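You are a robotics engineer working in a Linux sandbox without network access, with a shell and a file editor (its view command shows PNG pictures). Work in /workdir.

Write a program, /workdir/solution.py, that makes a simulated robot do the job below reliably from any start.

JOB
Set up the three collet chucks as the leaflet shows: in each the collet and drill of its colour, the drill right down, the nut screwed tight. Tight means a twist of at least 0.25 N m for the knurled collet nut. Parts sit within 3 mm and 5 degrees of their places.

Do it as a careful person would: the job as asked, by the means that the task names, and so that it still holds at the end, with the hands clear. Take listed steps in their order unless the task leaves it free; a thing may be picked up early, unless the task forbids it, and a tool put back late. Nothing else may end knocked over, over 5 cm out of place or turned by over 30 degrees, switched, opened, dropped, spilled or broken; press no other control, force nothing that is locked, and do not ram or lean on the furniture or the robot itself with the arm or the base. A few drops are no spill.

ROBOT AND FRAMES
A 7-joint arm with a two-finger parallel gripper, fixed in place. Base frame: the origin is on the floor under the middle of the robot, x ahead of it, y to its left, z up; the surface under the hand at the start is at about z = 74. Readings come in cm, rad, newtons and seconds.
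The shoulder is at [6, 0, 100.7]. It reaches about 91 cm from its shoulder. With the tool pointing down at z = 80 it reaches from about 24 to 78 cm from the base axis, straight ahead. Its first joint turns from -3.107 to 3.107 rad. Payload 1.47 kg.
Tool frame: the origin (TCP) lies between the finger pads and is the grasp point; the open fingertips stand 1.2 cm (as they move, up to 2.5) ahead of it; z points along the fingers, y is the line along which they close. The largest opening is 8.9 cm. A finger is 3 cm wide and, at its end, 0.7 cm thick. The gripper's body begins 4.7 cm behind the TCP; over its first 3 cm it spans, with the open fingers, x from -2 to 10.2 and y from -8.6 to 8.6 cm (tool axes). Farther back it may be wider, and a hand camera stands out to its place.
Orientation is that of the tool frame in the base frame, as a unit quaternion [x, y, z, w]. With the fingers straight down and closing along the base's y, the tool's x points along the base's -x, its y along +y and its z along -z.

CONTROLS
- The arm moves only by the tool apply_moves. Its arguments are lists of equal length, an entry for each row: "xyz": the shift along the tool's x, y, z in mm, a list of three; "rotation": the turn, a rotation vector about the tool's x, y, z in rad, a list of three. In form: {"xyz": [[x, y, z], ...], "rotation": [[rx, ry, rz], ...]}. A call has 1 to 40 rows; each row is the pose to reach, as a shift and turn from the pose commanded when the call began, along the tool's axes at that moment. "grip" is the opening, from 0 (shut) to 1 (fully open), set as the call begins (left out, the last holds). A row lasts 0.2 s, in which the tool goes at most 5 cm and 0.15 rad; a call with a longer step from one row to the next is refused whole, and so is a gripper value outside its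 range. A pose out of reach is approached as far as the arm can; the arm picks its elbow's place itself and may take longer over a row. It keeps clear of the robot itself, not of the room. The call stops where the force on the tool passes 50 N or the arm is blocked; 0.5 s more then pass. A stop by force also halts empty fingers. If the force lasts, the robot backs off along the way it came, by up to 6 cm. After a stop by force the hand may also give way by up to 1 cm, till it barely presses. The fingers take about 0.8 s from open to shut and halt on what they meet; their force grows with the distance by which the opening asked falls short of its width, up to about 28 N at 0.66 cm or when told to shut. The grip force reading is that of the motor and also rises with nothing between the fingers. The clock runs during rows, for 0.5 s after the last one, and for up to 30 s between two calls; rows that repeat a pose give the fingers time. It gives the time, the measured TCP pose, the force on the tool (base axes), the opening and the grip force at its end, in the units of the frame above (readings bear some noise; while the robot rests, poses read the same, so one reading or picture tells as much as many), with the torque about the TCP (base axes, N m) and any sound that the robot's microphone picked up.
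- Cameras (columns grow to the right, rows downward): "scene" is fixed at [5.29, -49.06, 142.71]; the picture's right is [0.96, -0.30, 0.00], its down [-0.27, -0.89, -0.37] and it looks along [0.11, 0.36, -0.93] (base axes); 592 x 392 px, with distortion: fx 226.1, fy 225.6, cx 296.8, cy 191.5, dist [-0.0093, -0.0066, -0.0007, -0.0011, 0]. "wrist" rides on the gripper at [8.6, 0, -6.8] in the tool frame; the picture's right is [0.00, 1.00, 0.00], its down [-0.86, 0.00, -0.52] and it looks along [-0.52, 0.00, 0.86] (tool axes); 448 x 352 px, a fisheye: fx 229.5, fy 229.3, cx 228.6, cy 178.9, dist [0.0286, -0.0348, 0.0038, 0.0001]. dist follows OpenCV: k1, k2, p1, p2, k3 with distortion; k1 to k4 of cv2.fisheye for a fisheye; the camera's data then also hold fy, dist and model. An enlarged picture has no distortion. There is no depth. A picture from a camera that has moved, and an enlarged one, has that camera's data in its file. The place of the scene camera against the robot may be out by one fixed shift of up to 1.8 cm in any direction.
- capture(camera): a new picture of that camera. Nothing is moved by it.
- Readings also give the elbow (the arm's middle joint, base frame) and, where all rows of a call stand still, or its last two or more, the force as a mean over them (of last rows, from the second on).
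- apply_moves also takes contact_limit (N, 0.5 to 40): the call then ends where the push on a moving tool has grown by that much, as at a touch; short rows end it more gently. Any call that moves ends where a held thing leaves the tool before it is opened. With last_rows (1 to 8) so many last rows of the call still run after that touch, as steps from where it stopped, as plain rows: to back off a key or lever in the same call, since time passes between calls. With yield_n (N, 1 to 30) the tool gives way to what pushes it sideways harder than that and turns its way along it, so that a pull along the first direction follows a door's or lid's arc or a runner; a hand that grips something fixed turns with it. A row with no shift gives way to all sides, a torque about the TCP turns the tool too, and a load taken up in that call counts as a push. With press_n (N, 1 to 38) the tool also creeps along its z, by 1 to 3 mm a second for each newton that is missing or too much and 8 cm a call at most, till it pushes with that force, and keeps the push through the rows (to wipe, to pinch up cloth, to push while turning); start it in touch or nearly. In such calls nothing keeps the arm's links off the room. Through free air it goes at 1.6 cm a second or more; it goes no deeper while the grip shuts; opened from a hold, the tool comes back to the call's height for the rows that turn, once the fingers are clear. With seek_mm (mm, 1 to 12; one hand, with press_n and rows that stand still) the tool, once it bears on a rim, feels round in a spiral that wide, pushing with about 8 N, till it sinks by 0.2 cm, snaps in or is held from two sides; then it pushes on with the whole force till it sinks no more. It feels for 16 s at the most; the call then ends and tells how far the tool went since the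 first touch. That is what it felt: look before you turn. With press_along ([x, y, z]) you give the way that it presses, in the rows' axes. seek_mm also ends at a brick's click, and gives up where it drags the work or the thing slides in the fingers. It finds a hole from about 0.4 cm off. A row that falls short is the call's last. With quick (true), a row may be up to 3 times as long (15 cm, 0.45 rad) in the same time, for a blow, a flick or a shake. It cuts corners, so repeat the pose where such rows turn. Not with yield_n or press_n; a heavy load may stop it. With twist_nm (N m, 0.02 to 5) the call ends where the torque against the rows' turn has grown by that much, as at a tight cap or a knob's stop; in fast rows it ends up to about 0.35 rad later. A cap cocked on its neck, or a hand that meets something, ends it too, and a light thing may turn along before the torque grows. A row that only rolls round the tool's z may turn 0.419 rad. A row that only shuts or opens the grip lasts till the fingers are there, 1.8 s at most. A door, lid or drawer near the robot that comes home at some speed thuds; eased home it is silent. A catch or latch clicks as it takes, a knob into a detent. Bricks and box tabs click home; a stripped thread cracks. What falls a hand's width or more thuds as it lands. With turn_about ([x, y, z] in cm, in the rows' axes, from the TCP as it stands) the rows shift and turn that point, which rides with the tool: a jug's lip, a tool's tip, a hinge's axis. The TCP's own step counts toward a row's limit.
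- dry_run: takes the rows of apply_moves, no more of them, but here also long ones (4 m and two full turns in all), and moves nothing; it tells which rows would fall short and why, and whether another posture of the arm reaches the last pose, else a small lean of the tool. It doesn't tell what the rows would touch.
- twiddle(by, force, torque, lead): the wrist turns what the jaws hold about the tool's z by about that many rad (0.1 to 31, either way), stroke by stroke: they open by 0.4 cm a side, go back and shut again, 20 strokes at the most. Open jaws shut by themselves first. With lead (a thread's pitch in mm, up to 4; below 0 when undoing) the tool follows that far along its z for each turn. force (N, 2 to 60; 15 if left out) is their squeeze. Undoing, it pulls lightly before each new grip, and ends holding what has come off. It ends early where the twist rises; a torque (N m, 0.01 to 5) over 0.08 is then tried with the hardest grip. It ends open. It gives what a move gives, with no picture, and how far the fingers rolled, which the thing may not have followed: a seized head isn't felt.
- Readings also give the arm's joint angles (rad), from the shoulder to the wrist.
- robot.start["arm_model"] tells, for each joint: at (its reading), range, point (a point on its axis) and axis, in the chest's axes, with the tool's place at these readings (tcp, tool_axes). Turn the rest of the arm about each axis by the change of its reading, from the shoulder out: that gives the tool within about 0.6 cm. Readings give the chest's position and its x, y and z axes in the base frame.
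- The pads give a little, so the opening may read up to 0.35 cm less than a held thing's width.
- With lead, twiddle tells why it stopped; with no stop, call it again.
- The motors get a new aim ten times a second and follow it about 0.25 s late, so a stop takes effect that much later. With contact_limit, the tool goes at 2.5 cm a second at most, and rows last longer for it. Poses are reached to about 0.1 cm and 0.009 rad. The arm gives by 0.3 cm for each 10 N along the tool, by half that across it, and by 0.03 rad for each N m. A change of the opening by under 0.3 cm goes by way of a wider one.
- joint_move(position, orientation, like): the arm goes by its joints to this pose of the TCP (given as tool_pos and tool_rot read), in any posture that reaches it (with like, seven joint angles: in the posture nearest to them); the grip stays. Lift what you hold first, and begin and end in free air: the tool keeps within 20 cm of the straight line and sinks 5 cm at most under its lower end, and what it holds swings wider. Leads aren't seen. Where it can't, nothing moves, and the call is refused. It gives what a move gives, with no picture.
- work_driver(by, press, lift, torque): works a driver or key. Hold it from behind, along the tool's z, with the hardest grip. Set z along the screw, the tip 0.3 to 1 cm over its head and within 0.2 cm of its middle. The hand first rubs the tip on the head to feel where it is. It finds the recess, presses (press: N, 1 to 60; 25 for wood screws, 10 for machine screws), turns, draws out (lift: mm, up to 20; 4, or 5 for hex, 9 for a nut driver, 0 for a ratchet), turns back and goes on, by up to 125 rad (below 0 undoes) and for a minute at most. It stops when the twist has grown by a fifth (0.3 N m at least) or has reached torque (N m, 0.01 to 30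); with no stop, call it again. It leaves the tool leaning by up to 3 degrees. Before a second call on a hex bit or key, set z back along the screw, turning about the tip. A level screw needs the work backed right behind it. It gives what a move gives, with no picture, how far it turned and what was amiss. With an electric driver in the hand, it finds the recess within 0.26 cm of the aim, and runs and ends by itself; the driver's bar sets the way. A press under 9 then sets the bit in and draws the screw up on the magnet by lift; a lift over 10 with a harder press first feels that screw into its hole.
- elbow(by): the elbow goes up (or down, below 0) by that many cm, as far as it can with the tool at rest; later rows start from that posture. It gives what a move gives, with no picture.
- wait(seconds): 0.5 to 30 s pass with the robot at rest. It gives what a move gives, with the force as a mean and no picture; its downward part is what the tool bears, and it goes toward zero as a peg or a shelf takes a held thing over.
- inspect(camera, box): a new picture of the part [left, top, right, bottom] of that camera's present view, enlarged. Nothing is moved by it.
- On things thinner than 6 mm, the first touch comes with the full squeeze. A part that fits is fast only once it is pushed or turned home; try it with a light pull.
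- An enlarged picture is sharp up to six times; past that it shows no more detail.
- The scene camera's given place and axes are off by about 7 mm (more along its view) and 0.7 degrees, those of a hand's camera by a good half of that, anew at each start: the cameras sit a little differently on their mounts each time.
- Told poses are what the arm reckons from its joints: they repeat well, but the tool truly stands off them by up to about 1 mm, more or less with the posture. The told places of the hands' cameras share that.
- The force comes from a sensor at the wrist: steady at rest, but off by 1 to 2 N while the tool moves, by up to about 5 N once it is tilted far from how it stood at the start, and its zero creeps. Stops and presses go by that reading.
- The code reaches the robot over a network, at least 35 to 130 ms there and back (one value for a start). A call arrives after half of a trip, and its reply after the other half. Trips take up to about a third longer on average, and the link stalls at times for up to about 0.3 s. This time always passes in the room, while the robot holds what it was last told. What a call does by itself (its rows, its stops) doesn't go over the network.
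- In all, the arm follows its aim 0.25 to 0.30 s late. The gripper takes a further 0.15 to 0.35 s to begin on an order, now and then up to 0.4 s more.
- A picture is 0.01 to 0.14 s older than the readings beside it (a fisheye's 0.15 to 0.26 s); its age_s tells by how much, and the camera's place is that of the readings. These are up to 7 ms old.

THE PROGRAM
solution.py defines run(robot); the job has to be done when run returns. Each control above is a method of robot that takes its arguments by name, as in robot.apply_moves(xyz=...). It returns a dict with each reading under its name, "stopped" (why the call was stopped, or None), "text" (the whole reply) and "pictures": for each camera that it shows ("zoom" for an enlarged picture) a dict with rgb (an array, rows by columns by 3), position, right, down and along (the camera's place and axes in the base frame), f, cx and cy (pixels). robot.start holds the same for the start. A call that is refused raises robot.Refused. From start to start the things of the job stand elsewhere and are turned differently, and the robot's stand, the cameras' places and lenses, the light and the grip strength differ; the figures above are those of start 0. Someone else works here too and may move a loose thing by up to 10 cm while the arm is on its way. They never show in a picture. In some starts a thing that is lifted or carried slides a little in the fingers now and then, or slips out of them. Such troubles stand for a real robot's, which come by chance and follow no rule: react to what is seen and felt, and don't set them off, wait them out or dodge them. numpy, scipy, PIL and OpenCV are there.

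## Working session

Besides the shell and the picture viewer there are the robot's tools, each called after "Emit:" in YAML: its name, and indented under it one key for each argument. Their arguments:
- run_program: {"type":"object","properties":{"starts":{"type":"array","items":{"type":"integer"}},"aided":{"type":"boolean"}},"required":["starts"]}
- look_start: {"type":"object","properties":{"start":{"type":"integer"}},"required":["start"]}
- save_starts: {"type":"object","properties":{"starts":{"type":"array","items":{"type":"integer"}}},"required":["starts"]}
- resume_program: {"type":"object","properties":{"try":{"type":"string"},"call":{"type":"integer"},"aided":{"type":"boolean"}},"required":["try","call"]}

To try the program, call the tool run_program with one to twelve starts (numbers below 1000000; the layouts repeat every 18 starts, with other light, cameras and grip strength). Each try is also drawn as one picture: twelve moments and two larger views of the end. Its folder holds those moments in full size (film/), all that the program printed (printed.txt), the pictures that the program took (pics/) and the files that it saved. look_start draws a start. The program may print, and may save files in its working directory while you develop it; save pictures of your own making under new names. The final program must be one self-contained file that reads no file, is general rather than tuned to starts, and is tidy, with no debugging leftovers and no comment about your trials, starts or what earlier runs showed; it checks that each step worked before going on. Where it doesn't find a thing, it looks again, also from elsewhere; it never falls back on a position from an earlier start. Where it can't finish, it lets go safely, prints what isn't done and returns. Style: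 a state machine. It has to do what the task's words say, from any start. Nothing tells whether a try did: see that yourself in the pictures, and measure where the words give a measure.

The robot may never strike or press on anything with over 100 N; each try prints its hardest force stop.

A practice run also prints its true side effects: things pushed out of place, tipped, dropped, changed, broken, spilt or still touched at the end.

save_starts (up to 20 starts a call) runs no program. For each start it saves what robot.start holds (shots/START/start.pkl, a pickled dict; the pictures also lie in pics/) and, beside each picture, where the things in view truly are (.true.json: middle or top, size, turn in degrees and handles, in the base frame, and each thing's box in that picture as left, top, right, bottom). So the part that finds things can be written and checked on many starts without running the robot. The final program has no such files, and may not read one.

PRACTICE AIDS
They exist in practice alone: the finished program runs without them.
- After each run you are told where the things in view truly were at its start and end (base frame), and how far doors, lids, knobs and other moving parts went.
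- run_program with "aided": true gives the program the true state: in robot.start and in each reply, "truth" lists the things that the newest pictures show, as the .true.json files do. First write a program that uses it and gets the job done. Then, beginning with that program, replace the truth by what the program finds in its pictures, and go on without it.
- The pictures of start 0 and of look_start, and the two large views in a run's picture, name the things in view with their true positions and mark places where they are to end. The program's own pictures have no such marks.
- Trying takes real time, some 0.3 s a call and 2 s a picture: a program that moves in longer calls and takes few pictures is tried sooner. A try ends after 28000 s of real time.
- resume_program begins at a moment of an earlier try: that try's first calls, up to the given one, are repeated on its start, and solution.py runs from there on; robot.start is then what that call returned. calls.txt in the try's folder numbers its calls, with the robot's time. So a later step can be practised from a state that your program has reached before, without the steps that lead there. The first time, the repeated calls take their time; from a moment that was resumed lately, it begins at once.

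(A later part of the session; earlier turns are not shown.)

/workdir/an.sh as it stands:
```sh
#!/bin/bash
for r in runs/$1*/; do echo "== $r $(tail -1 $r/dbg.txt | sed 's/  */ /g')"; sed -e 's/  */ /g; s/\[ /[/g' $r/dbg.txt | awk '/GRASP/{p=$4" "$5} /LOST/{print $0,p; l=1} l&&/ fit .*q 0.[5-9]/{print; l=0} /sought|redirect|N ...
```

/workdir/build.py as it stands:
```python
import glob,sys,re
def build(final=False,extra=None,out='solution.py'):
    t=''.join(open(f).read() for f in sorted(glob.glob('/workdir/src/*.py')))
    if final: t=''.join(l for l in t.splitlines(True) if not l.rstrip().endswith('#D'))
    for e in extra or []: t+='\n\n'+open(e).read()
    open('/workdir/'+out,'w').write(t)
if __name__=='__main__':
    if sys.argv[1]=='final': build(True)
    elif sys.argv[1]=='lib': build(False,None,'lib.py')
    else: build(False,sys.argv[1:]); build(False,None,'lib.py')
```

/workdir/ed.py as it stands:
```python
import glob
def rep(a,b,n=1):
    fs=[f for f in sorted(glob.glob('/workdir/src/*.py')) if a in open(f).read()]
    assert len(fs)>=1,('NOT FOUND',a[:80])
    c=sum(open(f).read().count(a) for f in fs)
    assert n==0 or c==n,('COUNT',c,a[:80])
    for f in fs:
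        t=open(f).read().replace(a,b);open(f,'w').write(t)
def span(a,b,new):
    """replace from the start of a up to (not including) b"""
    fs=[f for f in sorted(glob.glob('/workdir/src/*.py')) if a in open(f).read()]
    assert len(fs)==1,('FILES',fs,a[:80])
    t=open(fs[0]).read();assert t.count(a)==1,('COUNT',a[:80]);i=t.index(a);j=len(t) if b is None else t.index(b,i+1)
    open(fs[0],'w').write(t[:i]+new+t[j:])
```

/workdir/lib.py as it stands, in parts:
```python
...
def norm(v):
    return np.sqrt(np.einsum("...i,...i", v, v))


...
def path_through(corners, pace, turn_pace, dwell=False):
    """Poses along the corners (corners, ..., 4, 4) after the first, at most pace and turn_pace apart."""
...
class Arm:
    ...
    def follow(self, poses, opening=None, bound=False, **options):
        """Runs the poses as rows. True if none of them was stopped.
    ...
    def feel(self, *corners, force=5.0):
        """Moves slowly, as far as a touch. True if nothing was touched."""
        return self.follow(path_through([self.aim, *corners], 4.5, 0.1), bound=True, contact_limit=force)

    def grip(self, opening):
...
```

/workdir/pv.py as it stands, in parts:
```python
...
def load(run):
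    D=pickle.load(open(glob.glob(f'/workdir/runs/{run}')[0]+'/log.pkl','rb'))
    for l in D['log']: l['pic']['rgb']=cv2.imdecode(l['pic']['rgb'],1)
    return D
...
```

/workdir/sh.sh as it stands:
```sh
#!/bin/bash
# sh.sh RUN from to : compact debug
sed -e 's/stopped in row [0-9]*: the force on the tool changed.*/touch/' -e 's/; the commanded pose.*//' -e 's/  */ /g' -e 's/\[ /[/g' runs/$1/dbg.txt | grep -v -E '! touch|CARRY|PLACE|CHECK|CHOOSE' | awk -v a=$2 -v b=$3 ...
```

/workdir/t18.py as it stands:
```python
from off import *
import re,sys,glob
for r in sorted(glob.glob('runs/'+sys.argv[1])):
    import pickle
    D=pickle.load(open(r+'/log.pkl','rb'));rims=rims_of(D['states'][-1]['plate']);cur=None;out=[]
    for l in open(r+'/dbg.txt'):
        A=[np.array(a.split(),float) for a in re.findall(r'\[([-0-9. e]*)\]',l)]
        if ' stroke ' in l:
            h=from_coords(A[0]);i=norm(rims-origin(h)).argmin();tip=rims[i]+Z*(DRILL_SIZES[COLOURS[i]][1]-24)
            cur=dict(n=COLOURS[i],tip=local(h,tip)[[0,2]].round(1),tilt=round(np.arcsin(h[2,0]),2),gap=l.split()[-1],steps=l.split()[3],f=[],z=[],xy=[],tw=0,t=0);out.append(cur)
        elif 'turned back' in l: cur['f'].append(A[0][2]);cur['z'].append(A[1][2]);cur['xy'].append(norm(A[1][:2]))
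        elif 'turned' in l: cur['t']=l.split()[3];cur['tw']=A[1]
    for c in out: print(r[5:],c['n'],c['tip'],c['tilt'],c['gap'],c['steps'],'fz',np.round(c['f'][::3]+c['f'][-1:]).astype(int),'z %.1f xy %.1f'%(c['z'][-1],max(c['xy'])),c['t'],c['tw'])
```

View /workdir/pics/m.png

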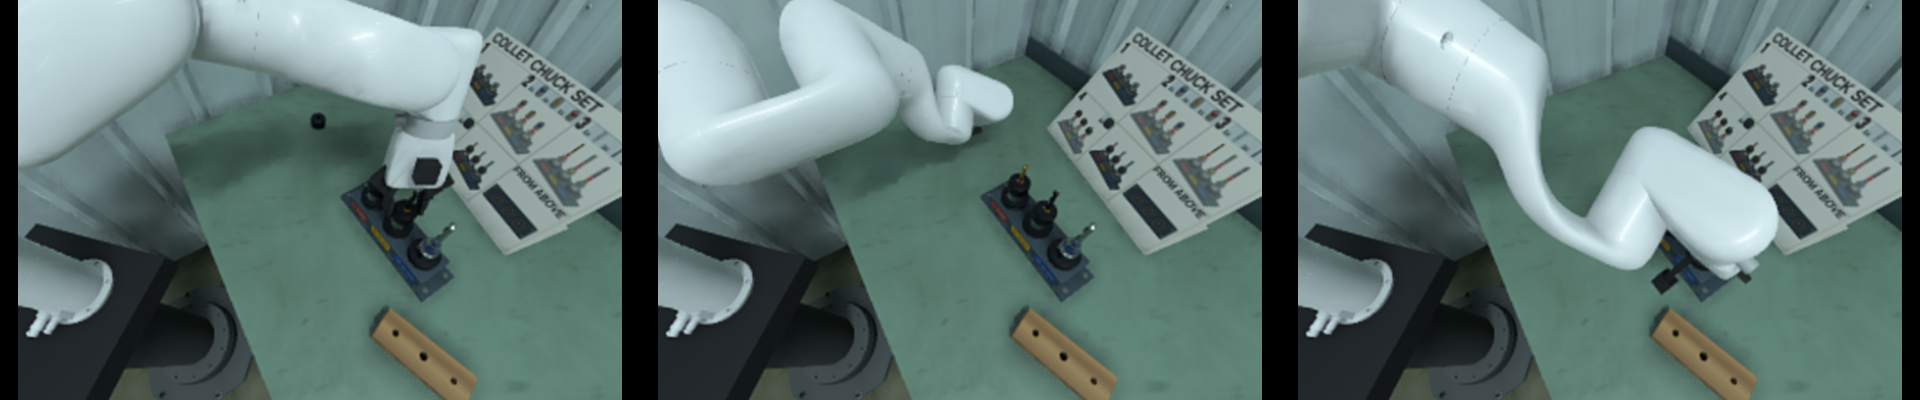

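```bash
cd /workdir && cat > solution.py <<'E'
def run(robot):
    s=robot.start
    print(s['t'], s['stopped'], s['tool_pos'], s['tool_rot'], s['contact_force'], s['width'], s['joint angles'], s['elbow'])
E
python3 -c "
import pickle
s=pickle.load(open('runs/031_start500058/log.pkl','rb'))
print(s['start']['arm_model']['range'])
for st in s['states'][-12:]: print(st['state'],round(st['t']),st['joints'].round(2))
"
```

```text
[[-3.05433, 3.05433], [-2.02458, 2.05949], [-3.05433, 3.05433], [-0.05236, 3.15905], [-3.05433, 3.05433], [-1.65806, 3.10669], [-3.05433, 3.05433]]
GRASP 639 [-1.    0.44 -0.09  1.63 -0.22  0.82 -2.37]
CARRY 650 [-0.96  1.02  0.32  1.26  0.62  0.97 -1.94]
SURVEY 654 [-1.1   0.41  0.4   1.86  0.76  0.98 -1.96]
CHOOSE 675 [-0.37  0.2  -0.24  1.99  0.36  0.92  1.62]
GRASP 675 [-0.37  0.2  -0.24  1.99  0.36  0.92  1.62]
CARRY 691 [-1.    0.97  0.4   1.4   0.63  0.9  -1.98]
PLACE 697 [-1.57  0.73  0.13  1.18  0.74  1.25 -1.72]
CHECK 706 [-1.56  0.73  0.13  1.17  0.73  1.25 -1.7 ]
CHOOSE 710 [-1.06  0.4  -0.04  1.44  0.02  1.3  -1.18]
TIGHTEN 710 [-1.06  0.4  -0.04  1.44  0.02  1.3  -1.18]
CHOOSE 899 [-1.32  0.98 -0.28  0.7   0.66  1.58  1.36]
FINISH 899 [-1.32  0.98 -0.28  0.7   0.66  1.58  1.36]
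```

Emit:
resume_program:
  try: "runs/030_start500058"
  call: 407

```text
start 500058: the program ran to its end; ended at 764 s after 0 calls; force stops 0; side effects: none; picture: runs/035_start500058/film.png
truly, at the start (base frame, cm): red-banded collet middle [36.6, -42.4, 76.0], turned 51.0 degrees; red-banded drill middle [7.9, -71.7, 79.3], turned -116.0 degrees; yellow-banded collet middle [50.7, -38.7, 76.0], turned 19.0 degrees; yellow-banded drill middle [12.8, -61.9, 79.9], turned -116.0 degrees; blue-banded collet middle [34.4, -47.5, 76.0], turned -54.0 degrees; blue-banded drill middle [10.3, -66.8, 80.4], turned -116.0 degrees; knurled collet nut middle [46.9, -61.2, 75.4], turned 89.0 degrees; knurled collet nut middle [51.3, -48.7, 75.4], turned 22.0 degrees; knurled collet nut middle [64.5, -35.3, 75.4], turned -102.0 degrees
truly, at the end (base frame, cm): red-banded drill middle [38.8, -54.6, 85.9], turned -85.0 degrees; yellow-banded drill middle [33.2, -60.2, 86.5], turned -101.0 degrees; blue-banded collet middle [27.7, -65.6, 83.2], turned -75.0 degrees; blue-banded drill middle [27.7, -65.6, 87.0], turned -94.0 degrees; knurled collet nut middle [38.7, -54.6, 84.3], turned 51.0 degrees; knurled collet nut middle [33.2, -60.1, 84.3], turned -25.0 degrees; knurled collet nut middle [64.5, -35.3, 75.4], turned -102.0 degrees
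764.3 None [64.02, -35.67, 82.07] [0.879, 0.286, 0.363, -0.118] [-0.5, -0.2, 1.4] 5.98 [-0.993, 0.857, 0.346, 1.426, 0.695, 0.873, -1.862] [21.41, -20.32, 116.1]
```

Emit:
resume_program:
  try: "runs/030_start500058"
  call: 480

```text
start 500058: the program ran to its end; ended at 909 s after 0 calls; force stops 0; side effects: none; picture: runs/036_start500058/film.png
truly, at the start (base frame, cm): red-banded collet middle [36.6, -42.4, 76.0], turned 51.0 degrees; red-banded drill middle [7.9, -71.7, 79.3], turned -116.0 degrees; yellow-banded collet middle [50.7, -38.7, 76.0], turned 19.0 degrees; yellow-banded drill middle [12.8, -61.9, 79.9], turned -116.0 degrees; blue-banded collet middle [34.4, -47.5, 76.0], turned -54.0 degrees; blue-banded drill middle [10.3, -66.8, 80.4], turned -116.0 degrees; knurled collet nut middle [46.9, -61.2, 75.4], turned 89.0 degrees; knurled collet nut middle [51.3, -48.7, 75.4], turned 22.0 degrees; knurled collet nut middle [64.5, -35.3, 75.4], turned -102.0 degrees
truly, at the end (base frame, cm): red-banded drill middle [38.8, -54.6, 85.9], turned -85.0 degrees; yellow-banded drill middle [33.2, -60.2, 86.5], turned -101.0 degrees; blue-banded drill middle [27.7, -65.6, 87.0], turned -94.0 degrees; knurled collet nut middle [38.7, -54.6, 84.3], turned 51.0 degrees; knurled collet nut middle [33.2, -60.1, 84.3], turned -25.0 degrees; knurled collet nut middle [27.7, -65.6, 84.8], turned -141.0 degrees
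909.1 None [44.59, -56.41, 122.26] [0.797, -0.454, 0.332, -0.222] [-1.9, -0.8, 1.6] 0.0 [-1.293, 0.808, 0.26, 0.412, 0.571, 1.599, 0.01] [14.11, -23.42, 117.3]
```

```bash
cd /workdir && cp final_v1.py solution.py && python3 - <<'E'
import glob,numpy as np
for r in sorted(glob.glob('runs/03[01]_*')):
    L=[l.split() for l in open(r+'/calls.txt')]
    t=np.array([float(l[1]) for l in L]);d=np.diff(t,prepend=0);k=[l[3] for l in L]
    out=[]
    for i in range(8,len(L)-8):
        if all(x=='apply_moves' for x in k[i-8:i+9]):
            nb=d[[i-8,i-4,i+4,i+8]];m=np.median(nb)
            if m>2.3 and np.sort(abs(nb-m))[2]<0.25 and abs(d[i]-m)>0.5: out.append((i+1,round(m,1),round(d[i],1)))
    print(r[5:],[(a,float(b),float(c)) for a,b,c in out])
E
./sh.sh 031_start500058 705 900 170 | awk 'NR<8 || NR>36'; grep -l "passed its\|blocked" runs/*/dbg.txt
```

```text
030_start1054 []
030_start2055 []
030_start30056 []
030_start40057 []
030_start48 [(308, 3.3, 4.1)]
030_start49 [(257, 5.2, 5.9), (265, 5.2, 5.9), (281, 5.0, 4.1)]
030_start50 [(383, 4.0, 4.8)]
030_start500058 [(465, 2.6, 3.5), (503, 2.8, 3.7)]
030_start51 []
030_start52 [(452, 3.0, 3.8)]
030_start53 [(312, 3.2, 4.0)]
030_start600059 [(212, 5.2, 6.4)]
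031_start30056 []
031_start500058 []
031_start52 []
 709.6 p61 confirm nut [-0.7 0.2 -0.2] q 1.03
 709.6 p61 TIGHTEN nut
 709.6 p61 stroke 10 0 5.1 [264.87 -659.3 851.8 0.12 -0.42 -1.68] [-0.29 -0.33 -2.69] gap 8.5
 725.1 p61 turned 1.0 [-1.4 -0.1 0.9] -0.02 [] 45.7 [0. -0.2 0.1]
 729.3 p61 turned back [-0.9 -0.1 0.4] [0.1 -0. 0. ]
 733.8 p61 turned 2.0 [0.4 -1.8 0.7] 0.02 [] 45.7 [0.3 -0.5 -0.3]
 737.8 p61 turned back [-0.9 0. 0.9] [-0.3 0.1 0.7]
 867.4 p61 turned back [-0.5 -0.5 1. ] [0.3 -0.3 0.2]
 872.1 p61 turned 18.0 [0. -2.8 0.5] 0.03 [0.] 45.4 [0.1 -0.5 -0.1]
 876.0 p61 turned back [-0.7 -0.3 0.8] [-0.6 -0.2 0.8]
 885.9 p61 turned 19.0 [-0.8 0. 0.6] 0.02 [0. 0.05 0.05 0.07 0.07 0.11 0.11 0.06 0.14 0.21 0.3 ] 46.1 [-0.5 0. -0.2]
 890.6 p61 turned back [-0.7 -0.4 0.9] [-0.7 -0.1 -0.2]
 894.9 p61 turned 19.3 [1.3 -4.3 0.8] 0.03 [0. 0.05 0.05 0.07 0.07 0.11 0.11 0.06 0.14 0.21 0.3 0.25 0.39 0.59] 45.4 [0.9 -0.3 -0.2]
 897.9 p61 turned back [-0.7 -0.5 1.1] [-0.5 0.2 0.8]
 899.1 p61 FINISH nut
runs/024_start9/dbg.txt
runs/026_start10/dbg.txt
```

```bash
cd /workdir && for r in 024_start9 026_start10; do grep -B3 -A2 "passed its\|blocked" runs/$r/dbg.txt | cut -c1-260 | head -14; echo; done; python3 - <<'E'
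import glob,numpy as np,re
# short-step durations
for r in sorted(glob.glob('runs/029_*')+glob.glob('runs/03[01]_*')):
    L=[l.split() for l in open(r+'/calls.txt')]
    t=np.array([float(l[1]) for l in L]);d=np.diff(t,prepend=0).round(1);k=[l[3] for l in L]
    o=[(i+1,float(d[i])) for i in range(1,len(d)-1) if k[i-1]==k[i]==k[i+1]=='apply_moves' and d[i-1]<0.95 and d[i+1]<0.95 and d[i]>1.05]
    if o: print(r,o)
mx=[]
for r in sorted(glob.glob('runs/02[79]_*')+glob.glob('runs/031_*')):
    for l in open(r+'/dbg.txt'):
        A=[np.array(a.split(),float) for a in re.findall(r'\[([-0-9. e]*)\]',l)]
        if re.search('turned|gripped',l): mx.append((np.linalg.norm(A[0]),r,l.strip()[:150]))
        if re.search('down|sought',l): mx.append((np.linalg.norm(A[1]),r,l.strip()[:150]))
for m in sorted(mx)[::-1][:14]: print(round(m[0]),m[1][5:],re.sub(' +',' ',m[2]))
E
```

```text
 693.4 p61   pregrasp [ 1.6  1.3 -0.4] q 0.49
 698.8 p61   gripped 45.2 [ 0.4 -0.6 -0.4] [-0.1  0.5 -0.2]
 698.8 p61 CARRY nut
 699.9 p61    ! stopped in row 3: the force on the tool passed its limit at 50 N (the readings are from after the stop); the commanded pose is now the measured one []
 699.9 p61   LOST 45.2 [ 74. -19. 119.]
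 701.0 p61    ! stopped in row 3: the force on the tool changed by as much as was asked; the commanded pose now lies on the row's line, as far along as the tool got []
--
 779.1 p71   pregrasp [ 2.2 -0.7 -0.3] q 0.46
 784.8 p71   gripped 45.6 [ 0.7 -0.8 -0.5] [-0.1  0.3  0.1]
 784.8 p71 CARRY nut
 785.9 p71    ! stopped in row 3: the force on the tool passed its limit at 50 N (the readings are from after the stop); the commanded pose is now the measured one []
 785.9 p71   LOST 45.2 [ 75. -20. 119.]
 787.1 p71    ! stopped in row 3: the force on the tool changed by as much as was asked; the commanded pose now lies on the row's line, as far along as the tool got []
--

1188.9 p214 CARRY nut
1197.6 p214 PLACE nut
1198.7 p215   inhand [0.2 0.4 0.6] [-0.    -0.001 -0.013] q 0.84
1204.5 p215    ! stopped in row 24: the force on the tool passed its limit at 50 N (the readings are from after the stop); the commanded pose is now the measured one []
1204.5 p215   down [1.1 0.2 0.9] [ 0.4 -0.3 -1.1] 45.1
1207.0 p215 CHECK nut

runs/029_start39 [(455, 1.6), (464, 1.6)]
runs/030_start500058 [(536, 1.6)]
13 029_start40 246.9 p44 sought [-5.5 4.3 -2.7] [ -2.8 -10.5 6.8] 8.0
12 029_start36 220.6 p38 sought [ 0.5 -5.7 1.3] [2.1 9.3 7.2] 8.1
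11 029_start46 274.6 p50 sought [-1.6 1.2 -0.2] [10.3 -0.4 2.8] 25.5
10 029_start43 436.9 p50 turned 19.6 [-9.2 -2.5 4. ] -0.00 [0. 0.39 0.36 0.23 0.44 0.71] 45.6 [-3.2 -2.7 0.7]
9 031_start500058 359.7 p48 turned 8.4 [-5.8 6.8 2.3] -0.01 [] 45.4 [-1.9 1.1 -0.3]
9 027_start9 416.4 p54 turned 13.3 [-8.8 0.9 2.1] 0.03 [] 45.2 [-2.2 0.7 -0.3]
9 027_start9 403.6 p54 turned 11.4 [-8.6 1.9 2.1] 0.03 [] 45.6 [-2.2 0.6 0.1]
9 027_start9 377.8 p54 turned 7.6 [-8.6 1.1 1.7] 0.03 [] 46.0 [-2.1 0.4 0. ]
9 029_start37 628.8 p85 turned 19.0 [-8. -0.1 3.6] 0.05 [] 46.0 [-1.8 0.7 0.3]
9 027_start9 339.9 p54 turned 1.9 [-8.4 0.9 2.1] 0.01 [] 45.2 [-1.7 0.6 0.3]
9 027_start9 455.1 p54 turned 19.0 [-8.4 0.8 1.9] 0.02 [0.] 46.0 [-2.2 0.7 0.2]
9 027_start9 390.8 p54 turned 9.5 [-8.2 1.2 2.1] 0.03 [] 46.0 [-2. 0.7 -0.1]
8 029_start42 1066.8 p94 turned 19.8 [ 5. -6.8 -0.1] 0.04 [0. 0.41 0.43 0.37 0.24 0.15 0.48] 45.6 [ 3.1 -1.2 0.2]
8 027_start9 352.4 p54 turned 3.8 [-8.3 0.6 1.4] 0.03 [] 45.2 [-2. 0.6 0.3]
```

```bash
cd /workdir && cat > solution.py <<'E'
def run(robot):
    s=robot.start
    print(s['t'], s['stopped'], s['tool_pos'], s['contact_force'], s['width'])
E
grep -h -A1 "inhand" runs/02[79]_*/dbg.txt | grep -c "changed by"; grep -h "  down" runs/029_*/dbg.txt | sed -e 's/  */ /g' | awk 'NR%6==0' | head -20
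```

```text
130
 271.3 p44 down [ 0.1 -0.3 0.2] [-0.8 -0.3 2.2] 11.5
 322.0 p69 down [ 0.2 -0.2 -0.9] [-0.4 0. 0.3] 25.1
 460.3 p81 down [ 0.3 -0. -1.3] [-1.1 0.8 3.3] 11.8
 252.7 p53 down [-0.4 -0.4 -0.2] [-0.5 0.1 0. ] 26.1
 720.8 p71 down [ 0.3 -0.1 -1.2] [ 0.1 0.3 -0.3] 45.9
 280.4 p50 down [ 0.5 -0.2 -0.4] [-0.7 0.2 3.3] 12.1
 202.8 p41 down [-0.3 0.1 -0.8] [-0.3 0.2 0.5] 25.3
 753.6 p70 down [ 0. 0.2 -0.7] [-1.3 0.5 0.5] 46.1
 337.8 p63 down [ 0.3 -0.2 -0.8] [0.2 0.1 1.3] 12.0
 169.4 p36 down [ 0.1 -0.7 -0.4] [-0.7 0. 2.6] 26.1
 870.1 p93 down [ 1.1 -0.9 -0.5] [ 2.9 -2.3 0.8] 45.3
 267.0 p46 down [ 0.1 -0.3 -0.1] [-0.6 -0.4 3.7] 11.6
 259.6 p56 down [ 0. -0.4 -0.1] [-0.4 -0.2 0.3] 25.5
 413.1 p68 down [ 0.2 -0.5 -0.2] [-1.3 -0.4 2.9] 11.9
 269.8 p55 down [ 0.1 -0.1 -0.3] [-0.2 0.6 0.2] 25.5
 754.3 p73 down [ 0.5 -0.6 -0.1] [-0.2 2.5 0.3] 45.5
 407.0 p65 down [ 0.3 -0.4 -0. ] [ 0.1 -1.4 0.7] 12.0
 197.4 p39 down [-0.3 -0.2 -0.7] [-0.1 -0.2 0.4] 25.7
 683.5 p57 down [-0. -0.6 -0.1] [ 0.6 0.6 -0.2] 46.1
```

Emit:
resume_program:
  try: "runs/030_start500058"
  call: 268

```text
start 500058: the program ran to its end; ended at 419 s after 0 calls; force stops 0; side effects: collet nut0 is still touched; picture: runs/037_start500058/film.png
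truly, at the start (base frame, cm): red-banded collet middle [36.6, -42.4, 76.0], turned 51.0 degrees; red-banded drill middle [7.9, -71.7, 79.3], turned -116.0 degrees; yellow-banded collet middle [50.7, -38.7, 76.0], turned 19.0 degrees; yellow-banded drill middle [12.8, -61.9, 79.9], turned -116.0 degrees; blue-banded collet middle [34.4, -47.5, 76.0], turned -54.0 degrees; blue-banded drill middle [10.3, -66.8, 80.4], turned -116.0 degrees; knurled collet nut middle [46.9, -61.2, 75.4], turned 89.0 degrees; knurled collet nut middle [51.3, -48.7, 75.4], turned 22.0 degrees; knurled collet nut middle [64.5, -35.3, 75.4], turned -102.0 degrees
truly, at the end (base frame, cm): red-banded collet middle [38.7, -54.6, 83.2], turned 121.0 degrees; red-banded drill middle [38.8, -54.6, 85.9], turned -85.0 degrees; yellow-banded collet middle [33.2, -60.1, 83.2], turned -11.0 degrees; yellow-banded drill middle [33.2, -60.2, 86.5], turned -101.0 degrees; blue-banded collet middle [27.7, -65.6, 83.2], turned -75.0 degrees; blue-banded drill middle [27.7, -65.6, 87.0], turned -94.0 degrees; knurled collet nut middle [38.7, -54.6, 84.8], turned 75.0 degrees; knurled collet nut middle [51.3, -48.7, 75.4], turned 22.0 degrees; knurled collet nut middle [64.5, -35.3, 75.4], turned -102.0 degrees; leaflet middle [56.4, -81.2, 87.3], turned -147.0 degrees; drill stand middle [10.4, -66.8, 75.6], turned -116.0 degrees
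418.7 stopped in row 20: the force on the tool changed by as much as was asked; the commanded pose now lies on the row's line, as far along as the tool got [38.68, -54.98, 86.59] [-1.6, 0.5, -0.3] 4.57
```

Emit:
resume_program:
  try: "runs/030_start500058"
  call: 329

```text
start 500058: the program ran to its end; ended at 589 s after 0 calls; force stops 0; side effects: collet nut1 is still touched; picture: runs/038_start500058/film.png
truly, at the start (base frame, cm): red-banded collet middle [36.6, -42.4, 76.0], turned 51.0 degrees; red-banded drill middle [7.9, -71.7, 79.3], turned -116.0 degrees; yellow-banded collet middle [50.7, -38.7, 76.0], turned 19.0 degrees; yellow-banded drill middle [12.8, -61.9, 79.9], turned -116.0 degrees; blue-banded collet middle [34.4, -47.5, 76.0], turned -54.0 degrees; blue-banded drill middle [10.3, -66.8, 80.4], turned -116.0 degrees; knurled collet nut middle [46.9, -61.2, 75.4], turned 89.0 degrees; knurled collet nut middle [51.3, -48.7, 75.4], turned 22.0 degrees; knurled collet nut middle [64.5, -35.3, 75.4], turned -102.0 degrees
truly, at the end (base frame, cm): red-banded collet middle [38.7, -54.6, 83.2], turned 121.0 degrees; red-banded drill middle [38.8, -54.6, 85.9], turned -85.0 degrees; yellow-banded drill middle [33.2, -60.2, 86.5], turned -101.0 degrees; blue-banded collet middle [27.7, -65.6, 83.2], turned -75.0 degrees; blue-banded drill middle [27.7, -65.6, 87.0], turned -94.0 degrees; knurled collet nut middle [38.7, -54.6, 84.3], turned 51.0 degrees; knurled collet nut middle [33.2, -60.1, 84.8], turned -4.0 degrees; knurled collet nut middle [64.5, -35.3, 75.4], turned -102.0 degrees; drill stand middle [10.4, -66.8, 75.6], turned -116.0 degrees; leaflet middle [56.4, -81.2, 87.3], turned -147.0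 degrees
589.5 stopped in row 23: the force on the tool changed by as much as was asked; the commanded pose now lies on the row's line, as far along as the tool got [33.82, -59.8, 86.27] [-1.8, 1.5, -1.1] 4.54
```

Emit:
resume_program:
  try: "runs/030_start500058"
  call: 440

```text
start 500058: the program ran to its end; ended at 824 s after 0 calls; force stops 0; side effects: none; picture: runs/039_start500058/film.png
truly, at the start (base frame, cm): red-banded collet middle [36.6, -42.4, 76.0], turned 51.0 degrees; red-banded drill middle [7.9, -71.7, 79.3], turned -116.0 degrees; yellow-banded collet middle [50.7, -38.7, 76.0], turned 19.0 degrees; yellow-banded drill middle [12.8, -61.9, 79.9], turned -116.0 degrees; blue-banded collet middle [34.4, -47.5, 76.0], turned -54.0 degrees; blue-banded drill middle [10.3, -66.8, 80.4], turned -116.0 degrees; knurled collet nut middle [46.9, -61.2, 75.4], turned 89.0 degrees; knurled collet nut middle [51.3, -48.7, 75.4], turned 22.0 degrees; knurled collet nut middle [64.5, -35.3, 75.4], turned -102.0 degrees
truly, at the end (base frame, cm): blue-banded drill middle [27.7, -65.6, 87.0], turned -94.0 degrees; knurled collet nut middle [33.2, -60.1, 84.3], turned -25.0 degrees; knurled collet nut middle [27.7, -65.6, 84.8], turned -141.0 degrees; leaflet middle [56.4, -81.2, 87.3], turned -147.0 degrees
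823.9 None [49.43, -63.54, 115.16] [-3.7, -0.7, 2.5] 0.0
```

```bash
cd /workdir && python3 - <<'E'
from ed import *
rep('''        """Moves slowly, as far as a touch. True if nothing was touched."""
        return self.follow(path_through([self.aim, *corners], 4.5, 0.1), bound=True, contact_limit=force)
''','''        """Moves slowly, and toward the end slower still, as far as a touch. True if nothing was touched."""
        rows = [self.aim, *path_through([self.aim, *corners], 4.5, 0.1)]
        return self.follow([*rows[1:-2], *path_through(rows[-3:], 2.0, 0.1)], bound=True, contact_limit=force)
''')
E
python3 build.py dev.py
```

```text
(no output)
```

Emit:
run_program:
  starts: [60,61,62,63,64,65,66,67,68,69,70,71]

```text
start 60: the program ran to its end; ended at 1031 s after 513 calls; force stops 0; side effects: none; picture: runs/040_start60/film.png
truly, at the start (base frame, cm): red-banded collet middle [52.7, -28.1, 76.0], turned -60.0 degrees; red-banded drill middle [11.2, -71.3, 79.3], turned -121.0 degrees; yellow-banded collet middle [49.8, -23.7, 76.0], turned -91.0 degrees; yellow-banded drill middle [16.9, -61.9, 79.9], turned -121.0 degrees; blue-banded collet middle [54.6, -35.8, 76.0], turned 60.0 degrees; blue-banded drill middle [14.0, -66.6, 80.4], turned -121.0 degrees; knurled collet nut middle [50.4, -43.7, 75.4], turned 67.0 degrees; knurled collet nut middle [61.1, -39.4, 75.4], turned -114.0 degrees; knurled collet nut middle [72.3, -36.9, 75.4], turned -133.0 degrees
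truly, at the end (base frame, cm): red-banded drill middle [42.3, -51.1, 85.9], turned -142.0 degrees; yellow-banded drill middle [36.8, -56.6, 86.5], turned -97.0 degrees; blue-banded collet middle [31.3, -62.1, 83.2], turned 32.0 degrees; blue-banded drill middle [31.3, -62.1, 87.0], turned -107.0 degrees; knurled collet nut middle [42.3, -51.1, 84.3], turned 29.0 degrees; knurled collet nut middle [36.8, -56.6, 84.3], turned -159.0 degrees; knurled collet nut middle [31.3, -62.1, 84.3], turned 164.0 degrees; drill stand middle [14.0, -66.4, 75.6], turned -122.0 degrees
The red collet isn't in the fingers; looking for it again.
The red drill isn't in the fingers; looking for it again.
All three chucks are set up and tight.

start 61: the program ran to its end; ended at 1089 s after 574 calls; force stops 0; side effects: none; picture: runs/040_start61/film.png
truly, at the start (base frame, cm): red-banded collet middle [51.8, 24.6, 76.0], turned 120.0 degrees; red-banded drill middle [56.7, -31.5, 79.3], turned -94.0 degrees; yellow-banded collet middle [47.5, 29.9, 76.0], turned -47.0 degrees; yellow-banded drill middle [57.5, -20.6, 79.9], turned -94.0 degrees; blue-banded collet middle [53.2, 18.4, 76.0], turned -56.0 degrees; blue-banded drill middle [57.1, -26.1, 80.4], turned -94.0 degrees; knurled collet nut middle [71.3, 3.7, 75.4], turned -45.0 degrees; knurled collet nut middle [69.7, 26.9, 75.4], turned 89.0 degrees; knurled collet nut middle [79.9, 34.4, 75.4], turned -79.0 degrees
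truly, at the end (base frame, cm): red-banded collet middle [61.0, 8.8, 83.2], turned 109.0 degrees; red-banded drill middle [61.0, 8.8, 85.9], turned -64.0 degrees; yellow-banded collet middle [61.0, 1.0, 83.2], turned -73.0 degrees; yellow-banded drill middle [61.0, 1.0, 86.5], turned -56.0 degrees; blue-banded collet middle [61.0, -6.8, 83.2], turned -75.0 degrees; blue-banded drill middle [61.1, -6.8, 87.0], turned -71.0 degrees; knurled collet nut middle [61.0, 8.8, 84.3], turned -68.0 degrees; knurled collet nut middle [61.0, 1.0, 84.3], turned 49.0 degrees; knurled collet nut middle [61.0, -6.8, 84.3], turned -30.0 degrees; drill stand middle [57.1, -26.0, 75.6], turned -94.0 degrees
The yellow drill isn't in the fingers; looking for it again.
All three chucks are set up and tight.

start 62: the program ran to its end; ended at 952 s after 467 calls; force stops 0; side effects: none; picture: runs/040_start62/film.png
truly, at the start (base frame, cm): red-banded collet middle [61.4, 23.2, 76.0], turned 13.0 degrees; red-banded drill middle [72.9, -39.8, 79.3], turned -61.0 degrees; yellow-banded collet middle [43.9, 13.4, 76.0], turned -125.0 degrees; yellow-banded drill middle [67.5, -30.2, 79.9], turned -61.0 degrees; blue-banded collet middle [51.3, 4.5, 76.0], turned -142.0 degrees; blue-banded drill middle [70.2, -35.0, 80.4], turned -61.0 degrees; knurled collet nut middle [65.2, 10.2, 75.4], turned 88.0 degrees; knurled collet nut middle [78.5, 9.3, 75.4], turned -105.0 degrees; knurled collet nut middle [70.8, 19.1, 75.4], turned 118.0 degrees
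truly, at the end (base frame, cm): red-banded drill middle [61.0, -1.2, 85.9], turned -27.0 degrees; yellow-banded drill middle [61.0, -9.1, 86.5], turned -38.0 degrees; blue-banded collet middle [61.0, -16.8, 83.2], turned -157.0 degrees; blue-banded drill middle [61.0, -16.9, 87.0], turned -44.0 degrees; knurled collet nut middle [61.0, -1.2, 84.3], turned 59.0 degrees; knurled collet nut middle [61.0, -9.0, 84.3], turned -148.0 degrees; knurled collet nut middle [61.0, -16.8, 84.3], turned -178.0 degrees
The yellow collet isn't in the fingers; looking for it again.
The nut isn't in the fingers; looking for it again.
All three chucks are set up and tight.

start 63: the program ran to its end; ended at 907 s after 428 calls; force stops 0; side effects: none; picture: runs/040_start63/film.png
truly, at the start (base frame, cm): red-banded collet middle [48.1, 13.9, 76.0], turned -173.0 degrees; red-banded drill middle [53.1, -56.5, 79.3], turned -79.0 degrees; yellow-banded collet middle [60.7, 25.4, 76.0], turned -79.0 degrees; yellow-banded drill middle [51.0, -45.6, 79.9], turned -79.0 degrees; blue-banded collet middle [52.7, 1.4, 76.0], turned 18.0 degrees; blue-banded drill middle [52.0, -51.1, 80.4], turned -79.0 degrees; knurled collet nut middle [66.8, 3.2, 75.4], turned 34.0 degrees; knurled collet nut middle [77.8, 10.1, 75.4], turned 143.0 degrees; knurled collet nut middle [83.4, 20.0, 75.4], turned 174.0 degrees
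truly, at the end (base frame, cm): red-banded drill middle [61.0, -11.3, 85.9], turned -41.0 degrees; yellow-banded collet middle [61.0, -19.0, 83.2], turned -116.0 degrees; yellow-banded drill middle [61.0, -19.1, 86.5], turned -53.0 degrees; blue-banded collet middle [61.0, -26.8, 83.2], turned -3.0 degrees; blue-banded drill middle [61.0, -26.8, 87.0], turned -53.0 degrees; knurled collet nut middle [61.0, -11.2, 84.3], turned 1.0 degrees; knurled collet nut middle [61.0, -19.0, 84.3], turned 95.0 degrees; knurled collet nut middle [61.0, -26.8, 84.3], turned 103.0 degrees; leaflet middle [79.1, -28.2, 87.3], turned -102.0 degrees; drill stand middle [51.8, -51.0, 75.6], turned -79.0 degrees
All three chucks are set up and tight.

start 64: the program ran to its end; ended at 1086 s after 536 calls; force stops 0; side effects: none; picture: runs/040_start64/film.png
truly, at the start (base frame, cm): red-banded collet middle [70.4, 6.1, 76.0], turned -42.0 degrees; red-banded drill middle [69.4, -48.7, 79.3], turned -77.0 degrees; yellow-banded collet middle [57.5, 25.6, 76.0], turned -89.0 degrees; yellow-banded drill middle [67.0, -38.0, 79.9], turned -77.0 degrees; blue-banded collet middle [49.1, -4.0, 76.0], turned 127.0 degrees; blue-banded drill middle [68.2, -43.4, 80.4], turned -77.0 degrees; knurled collet nut middle [72.1, -5.7, 75.4], turned 99.0 degrees; knurled collet nut middle [83.2, 2.7, 75.4], turned -90.0 degrees; knurled collet nut middle [70.6, 13.9, 75.4], turned -72.0 degrees
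truly, at the end (base frame, cm): red-banded drill middle [60.9, -11.2, 85.9], turned 150.0 degrees; yellow-banded collet middle [61.0, -19.0, 83.2], turned -135.0 degrees; yellow-banded drill middle [61.0, -19.0, 86.5], turned -58.0 degrees; blue-banded collet middle [61.0, -26.8, 83.2], turned 102.0 degrees; blue-banded drill middle [60.9, -26.8, 87.0], turned -53.0 degrees; knurled collet nut middle [61.0, -11.2, 84.3], turned 71.0 degrees; knurled collet nut middle [61.0, -26.8, 84.3], turned -126.0 degrees; knurled collet nut middle [61.0, -19.0, 84.3], turned -124.0 degrees; drill stand middle [68.2, -43.3, 75.6], turned -77.0 degrees
All three chucks are set up and tight.

start 65: the program ran to its end; ended at 846 s after 392 calls; force stops 0; side effects: none; picture: runs/040_start65/film.png
truly, at the start (base frame, cm): red-banded collet middle [57.8, -33.8, 76.0], turned 8.0 degrees; red-banded drill middle [12.7, -78.1, 79.3], turned -117.0 degrees; yellow-banded collet middle [56.9, -18.8, 76.0], turned 41.0 degrees; yellow-banded drill middle [17.8, -68.4, 79.9], turned -117.0 degrees; blue-banded collet middle [43.8, -28.2, 76.0], turned 39.0 degrees; blue-banded drill middle [15.2, -73.3, 80.4], turned -117.0 degrees; knurled collet nut middle [55.7, -40.4, 75.4], turned -59.0 degrees; knurled collet nut middle [69.2, -41.0, 75.4], turned 16.0 degrees; knurled collet nut middle [67.0, -32.5, 75.4], turned -153.0 degrees
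truly, at the end (base frame, cm): red-banded drill middle [42.3, -44.0, 85.9], turned -106.0 degrees; yellow-banded drill middle [36.8, -49.5, 86.5], turned -89.0 degrees; blue-banded collet middle [31.3, -55.0, 83.2], turned 7.0 degrees; blue-banded drill middle [31.3, -55.1, 87.0], turned -107.0 degrees; knurled collet nut middle [42.3, -44.0, 84.3], turned -92.0 degrees; knurled collet nut middle [36.8, -49.5, 84.3], turned -57.0 degrees; knurled collet nut middle [31.3, -55.0, 84.3], turned 149.0 degrees
All three chucks are set up and tight.

start 66: the program ran to its end; ended at 1104 s after 581 calls; force stops 0; side effects: none; picture: runs/040_start66/film.png
truly, at the start (base frame, cm): red-banded collet middle [43.1, -24.1, 76.0], turned -57.0 degrees; red-banded drill middle [0.3, -79.5, 79.3], turned -106.0 degrees; yellow-banded collet middle [52.6, -23.5, 76.0], turned 105.0 degrees; yellow-banded drill middle [3.3, -68.9, 79.9], turned -106.0 degrees; blue-banded collet middle [50.5, -43.3, 76.0], turned 112.0 degrees; blue-banded drill middle [1.8, -74.2, 80.4], turned -106.0 degrees; knurled collet nut middle [43.4, -57.9, 75.4], turned 163.0 degrees; knurled collet nut middle [58.4, -45.3, 75.4], turned 177.0 degrees; knurled collet nut middle [66.0, -36.2, 75.4], turned -149.0 degrees
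truly, at the end (base frame, cm): red-banded drill middle [35.2, -51.1, 85.9], turned -113.0 degrees; yellow-banded drill middle [29.7, -56.6, 86.5], turned -84.0 degrees; blue-banded collet middle [24.2, -62.1, 83.2], turned 90.0 degrees; blue-banded drill middle [24.2, -62.1, 87.0], turned -93.0 degrees; knurled collet nut middle [35.2, -51.1, 84.3], turned 131.0 degrees; knurled collet nut middle [29.7, -56.6, 84.3], turned 140.0 degrees; knurled collet nut middle [24.2, -62.1, 84.3], turned 150.0 degrees
All three chucks are set up and tight.

start 67: the program ran to its end; ended at 873 s after 424 calls; force stops 0; side effects: none; picture: runs/040_start67/film.png
truly, at the start (base frame, cm): red-banded collet middle [55.3, 21.1, 76.0], turned 33.0 degrees; red-banded drill middle [54.9, -45.1, 79.3], turned -127.0 degrees; yellow-banded collet middle [49.6, 33.6, 76.0], turned 162.0 degrees; yellow-banded drill middle [61.6, -36.3, 79.9], turned -127.0 degrees; blue-banded collet middle [41.9, 4.6, 76.0], turned 101.0 degrees; blue-banded drill middle [58.2, -40.7, 80.4], turned -127.0 degrees; knurled collet nut middle [70.8, -3.2, 75.4], turned -24.0 degrees; knurled collet nut middle [73.7, 4.6, 75.4], turned -51.0 degrees; knurled collet nut middle [75.0, 26.7, 75.4], turned -95.0 degrees
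truly, at the end (base frame, cm): red-banded drill middle [61.0, -1.3, 85.9], turned -82.0 degrees; yellow-banded drill middle [61.0, -9.0, 86.5], turned -109.0 degrees; blue-banded collet middle [61.0, -16.8, 83.2], turned 76.0 degrees; blue-banded drill middle [61.1, -16.8, 87.0], turned -101.0 degrees; knurled collet nut middle [61.0, -1.2, 84.3], turned -39.0 degrees; knurled collet nut middle [61.0, -9.0, 84.3], turned -50.0 degrees; knurled collet nut middle [61.0, -16.8, 84.3], turned -145.0 degrees
All three chucks are set up and tight.

start 68: the program ran to its end; ended at 895 s after 441 calls; force stops 0; side effects: none; picture: runs/040_start68/film.png
truly, at the start (base frame, cm): red-banded collet middle [56.8, 22.4, 76.0], turned -123.0 degrees; red-banded drill middle [47.0, -35.8, 79.3], turned -129.0 degrees; yellow-banded collet middle [50.4, 19.4, 76.0], turned 119.0 degrees; yellow-banded drill middle [54.0, -27.3, 79.9], turned -129.0 degrees; blue-banded collet middle [47.9, 6.5, 76.0], turned 33.0 degrees; blue-banded drill middle [50.5, -31.5, 80.4], turned -129.0 degrees; knurled collet nut middle [76.1, -2.4, 75.4], turned 20.0 degrees; knurled collet nut middle [67.4, 10.2, 75.4], turned -148.0 degrees; knurled collet nut middle [75.4, 18.1, 75.4], turned 105.0 degrees
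truly, at the end (base frame, cm): red-banded drill middle [61.0, -1.2, 85.9], turned -93.0 degrees; yellow-banded drill middle [61.0, -9.0, 86.5], turned -112.0 degrees; blue-banded collet middle [61.0, -16.8, 83.2], turned 9.0 degrees; blue-banded drill middle [61.0, -16.8, 87.0], turned -122.0 degrees; knurled collet nut middle [61.0, -9.0, 84.3], turned -12.0 degrees; knurled collet nut middle [61.0, -1.2, 84.3], turned 173.0 degrees; knurled collet nut middle [61.0, -16.8, 84.3], turned 144.0 degrees; drill stand middle [50.5, -31.5, 75.6], turned -130.0 degrees
The nut isn't in the fingers; looking for it again.
The nut isn't in the fingers; looking for it again.
All three chucks are set up and tight.

start 69: the program ran to its end; ended at 803 s after 384 calls; force stops 0; side effects: none; picture: runs/040_start69/film.png
truly, at the start (base frame, cm): red-banded collet middle [47.3, 18.9, 76.0], turned -56.0 degrees; red-banded drill middle [47.6, -31.3, 79.3], turned -115.0 degrees; yellow-banded collet middle [42.3, 25.1, 76.0], turned -21.0 degrees; yellow-banded drill middle [52.2, -21.3, 79.9], turned -115.0 degrees; blue-banded collet middle [73.1, 7.9, 76.0], turned -11.0 degrees; blue-banded drill middle [49.9, -26.3, 80.4], turned -115.0 degrees; knurled collet nut middle [75.8, 15.7, 75.4], turned -177.0 degrees; knurled collet nut middle [59.0, 28.9, 75.4], turned 160.0 degrees; knurled collet nut middle [59.8, 41.5, 75.4], turned -62.0 degrees; drill stand middle [49.9, -26.3, 75.6], turned -115.0 degrees
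truly, at the end (base frame, cm): red-banded collet middle [61.0, 8.7, 83.2], turned -74.0 degrees; red-banded drill middle [61.0, 8.7, 85.9], turned -69.0 degrees; yellow-banded collet middle [61.0, 1.0, 83.2], turned -51.0 degrees; yellow-banded drill middle [61.1, 1.0, 86.5], turned -94.0 degrees; blue-banded collet middle [61.0, -6.8, 83.2], turned -28.0 degrees; blue-banded drill middle [61.0, -6.8, 87.0], turned -96.0 degrees; knurled collet nut middle [61.0, 8.8, 84.3], turned 156.0 degrees; knurled collet nut middle [61.0, 1.0, 84.3], turned 123.0 degrees; knurled collet nut middle [61.0, -6.8, 84.3], turned -128.0 degrees; drill stand middle [49.9, -26.3, 75.6], turned -115.0 degrees
All three chucks are set up and tight.

start 70: the program ran to its end; ended at 948 s after 467 calls; force stops 0; side effects: none; picture: runs/040_start70/film.png
truly, at the start (base frame, cm): red-banded collet middle [43.7, 1.5, 76.0], turned -138.0 degrees; red-banded drill middle [56.3, -49.8, 79.3], turned -93.0 degrees; yellow-banded collet middle [39.2, 8.6, 76.0], turned -4.0 degrees; yellow-banded drill middle [56.9, -38.8, 79.9], turned -93.0 degrees; blue-banded collet middle [53.0, 0.7, 76.0], turned -164.0 degrees; blue-banded drill middle [56.6, -44.3, 80.4], turned -93.0 degrees; knurled collet nut middle [61.3, 5.4, 75.4], turned -72.0 degrees; knurled collet nut middle [74.8, 12.7, 75.4], turned 15.0 degrees; knurled collet nut middle [67.8, 23.3, 75.4], turned 117.0 degrees
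truly, at the end (base frame, cm): red-banded drill middle [61.0, -11.2, 85.9], turned -58.0 degrees; yellow-banded drill middle [61.0, -19.0, 86.5], turned -83.0 degrees; blue-banded collet middle [61.0, -26.8, 83.2], turned 172.0 degrees; blue-banded drill middle [61.0, -26.8, 87.0], turned -71.0 degrees; knurled collet nut middle [61.0, -11.2, 84.3], turned -104.0 degrees; knurled collet nut middle [61.0, -19.0, 84.3], turned -40.0 degrees; knurled collet nut middle [61.0, -26.8, 84.3], turned 52.0 degrees; drill stand middle [56.5, -44.3, 75.6], turned -93.0 degrees
The red collet isn't in the fingers; looking for it again.
All three chucks are set up and tight.

start 71: the program ran to its end; ended at 867 s after 398 calls; force stops 0; side effects: none; picture: runs/040_start71/film.png
truly, at the start (base frame, cm): red-banded collet middle [49.3, 27.3, 76.0], turned 97.0 degrees; red-banded drill middle [76.3, -29.1, 79.3], turned -53.0 degrees; yellow-banded collet middle [63.0, 25.9, 76.0], turned 78.0 degrees; yellow-banded drill middle [69.8, -20.3, 79.9], turned -53.0 degrees; blue-banded collet middle [67.1, 19.9, 76.0], turned 174.0 degrees; blue-banded drill middle [73.0, -24.7, 80.4], turned -53.0 degrees; knurled collet nut middle [76.8, 4.4, 75.4], turned 115.0 degrees; knurled collet nut middle [84.0, 22.4, 75.4], turned 32.0 degrees; knurled collet nut middle [70.1, 27.7, 75.4], turned -81.0 degrees
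truly, at the end (base frame, cm): red-banded collet middle [61.0, 8.7, 83.2], turned 74.0 degrees; red-banded drill middle [61.0, 8.7, 85.9], turned -39.0 degrees; yellow-banded collet middle [61.0, 1.0, 83.2], turned 52.0 degrees; yellow-banded drill middle [61.0, 0.9, 86.5], turned -35.0 degrees; blue-banded collet middle [61.0, -6.8, 83.2], turned 150.0 degrees; blue-banded drill middle [60.9, -6.8, 87.0], turned -34.0 degrees; knurled collet nut middle [61.0, 8.8, 84.3], turned 94.0 degrees; knurled collet nut middle [61.0, -6.8, 84.3], turned 104.0 degrees; knurled collet nut middle [61.0, 1.0, 84.3], turned -147.0 degrees
All three chucks are set up and tight.
```

```bash
cd /workdir && ./an.sh 040 | cut -c1-100; python3 t18.py '040*' | awk '{printf "%s %s ",$1,$2; for(i=1;i<=NF;i++) if($i=="xy"){for(j=i+2;j<=NF;j++) printf "%s ",$j}; print ""}' | cut -c5- | grep -E "start(61|64|66)"
```

```text
== runs/040_start60/ 1031.4 p85 real 735 cpu 74
 132.5 p29 LOST 0.0 [-77. -0. 161.] red collet
 174.5 p43 fit red collet [361. -450.1 738.7] [0. 0. 1.] q 0.87 True
 267.6 p53 LOST 0.0 [-79. -111. 142.] red drill
 316.5 p67 fit red drill [349.2 -425. 743.6] [0.59 0.81 -0. ] q 0.82 True
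 366.1 p69 sought [7.9 0.7 -2.1] [0.7 1.9 11.2] 8.2 red drill
== runs/040_start61/ 1089.1 p125 real 740 cpu 72
 244.4 p44 LOST 0.0 [-0. 0. 237.] yellow drill
 486.4 p110 fit yellow drill [210.2 -253.1 745.5] [0.69 -0.72 -0. ] q 0.80 True
 753.2 p121 sought [0.3 -1.4 2.5] [-2.8 -0.4 8.3] 45.1 nut 
== runs/040_start62/  952.4 p81 real 673 cpu 59
 170.7 p37 LOST 0.0 [-225. -172. 51.] yellow collet
 222.0 p50 fit yellow collet [407.8 180.3 739.4] [-0. -0.01 1. ] q 0.90 True
 289.5 p58 inhand [-0.8 -0. -0.7] [-0.014 0. -0.014] q 0.44 red drill
 732.8 p72 LOST 59.7 [-277. 102. 40.] nut 
 757.0 p78 fit nut [707.6 191.7 740.3] [-0. -0. 1.] q 0.85 True
== runs/040_start63/  907.0 p61 real 671 cpu 51
== runs/040_start64/ 1086.0 p92 real 751 cpu 68
 238.9 p44 pregrasp [0.7 3.7 -0. ] q 0.34 red drill
 248.9 p45 confirm red drill [1.9 -0.8 0. ] q 0.03 red drill
 264.1 p47 pregrasp [-1.5 5.5 -0.2] q 0.42 red drill
 277.0 p48 inhand [-0.1 -0.2 0.1] [-0.015 0.001 -0.025] q 0.33 red drill
 288.2 p48 sought [-2.2 -4.8 6.8] [0.3 1.3 1.1] 7.6 red drill
 294.4 p49 confirm red drill [-0.2 -0.1 -1.8] q 0.08 red drill
 297.4 p50 confirm red drill [-0.2 -0.5 -1.8] q 0.03 red drill
 624.8 p77 pregrasp [1.6 -0.3 0. ] q 0.00 nut 
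 628.5 p78 confirm nut [0.1 -0.4 -0. ] q 0.00 nut 
 637.1 p79 confirm nut [-0.1 0.4 -0. ] q 0.00 nut 
== runs/040_start65/  846.5 p56 real 663 cpu 63
 191.0 p37 sought [-1.1 0.7 -0.9] [-0.1 -0.1 0. ] 25.7 blue collet
== runs/040_start66/ 1104.1 p105 real 770 cpu 76
 156.2 p35 pregrasp [-0.1 0.3 -0. ] q 0.00 yellow collet
 159.5 p36 confirm yellow collet [-0. 0. -0.] q 0.00 yellow collet
 162.6 p37 confirm yellow collet [0.2 0.1 -0. ] q 0.00 yellow collet
== runs/040_start67/  872.9 p68 real 637 cpu 54
 443.2 p53 pregrasp [1.2 0.8 -0.1] q 0.00 nut 
 446.0 p54 confirm nut [0.1 -1.3 -0. ] q 0.00 nut 
 450.6 p55 confirm nut [-1.1 -1.8 0. ] q 0.00 nut 
== runs/040_start68/  895.0 p73 real 663 cpu 58
 643.7 p57 LOST 60.0 [-267. 147. 38.] nut 
 665.4 p63 fit nut [754.3 182. 740.4] [0. 0. 1.] q 0.85 True
 684.6 p64 LOST 0.0 [-159. 63. 248.] nut 
 710.8 p70 fit nut [839.9 264.5 740.4] [0. -0. 1.] q 0.85 True
== runs/040_start69/  803.0 p60 real 585 cpu 52
== runs/040_start70/  948.4 p73 real 697 cpu 64
 146.6 p32 LOST 0.0 [-77. -92. 136.] red collet
 193.8 p46 fit red collet [466.8 -15.1 753.6] [0.3 0.95 0. ] q 0.86 True
 252.0 p51 sought [-1.4 -0.7 -0.4] [-0.4 0.1 0. ] 26.0 yellow collet
== runs/040_start71/  867.2 p60 real 632 cpu 49
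start61 red 19.4 [0. 0.44 0.54] 
start61 yellow 19.4 [0. 0.38 0.61] 
start61 blue 19.3 [0. 0.58] 
start64 red 19.3 [0. 0.36 0.53] 
start64 yellow 19.2 [0. 0.6] 
start64 blue 19.4 [0. 0.25 0.44 0.46] 
start66 red 20.5 [ 0. 0.44 0.27 0.23 -0.04 0.34 0.37 0.13 0.13 0.4 0.38 0.19 0.17 0.22 0.36] 
start66 yellow 20.6 [0. 0.27 0.41 0.27 0.33 0.11 0.08 0.33 0.17 0.19 0.01 0.39 0.33 0.2 0.09] 
start66 blue 19.7 [0. 0.3 0.31 0.1 0.29 0.49] 
```

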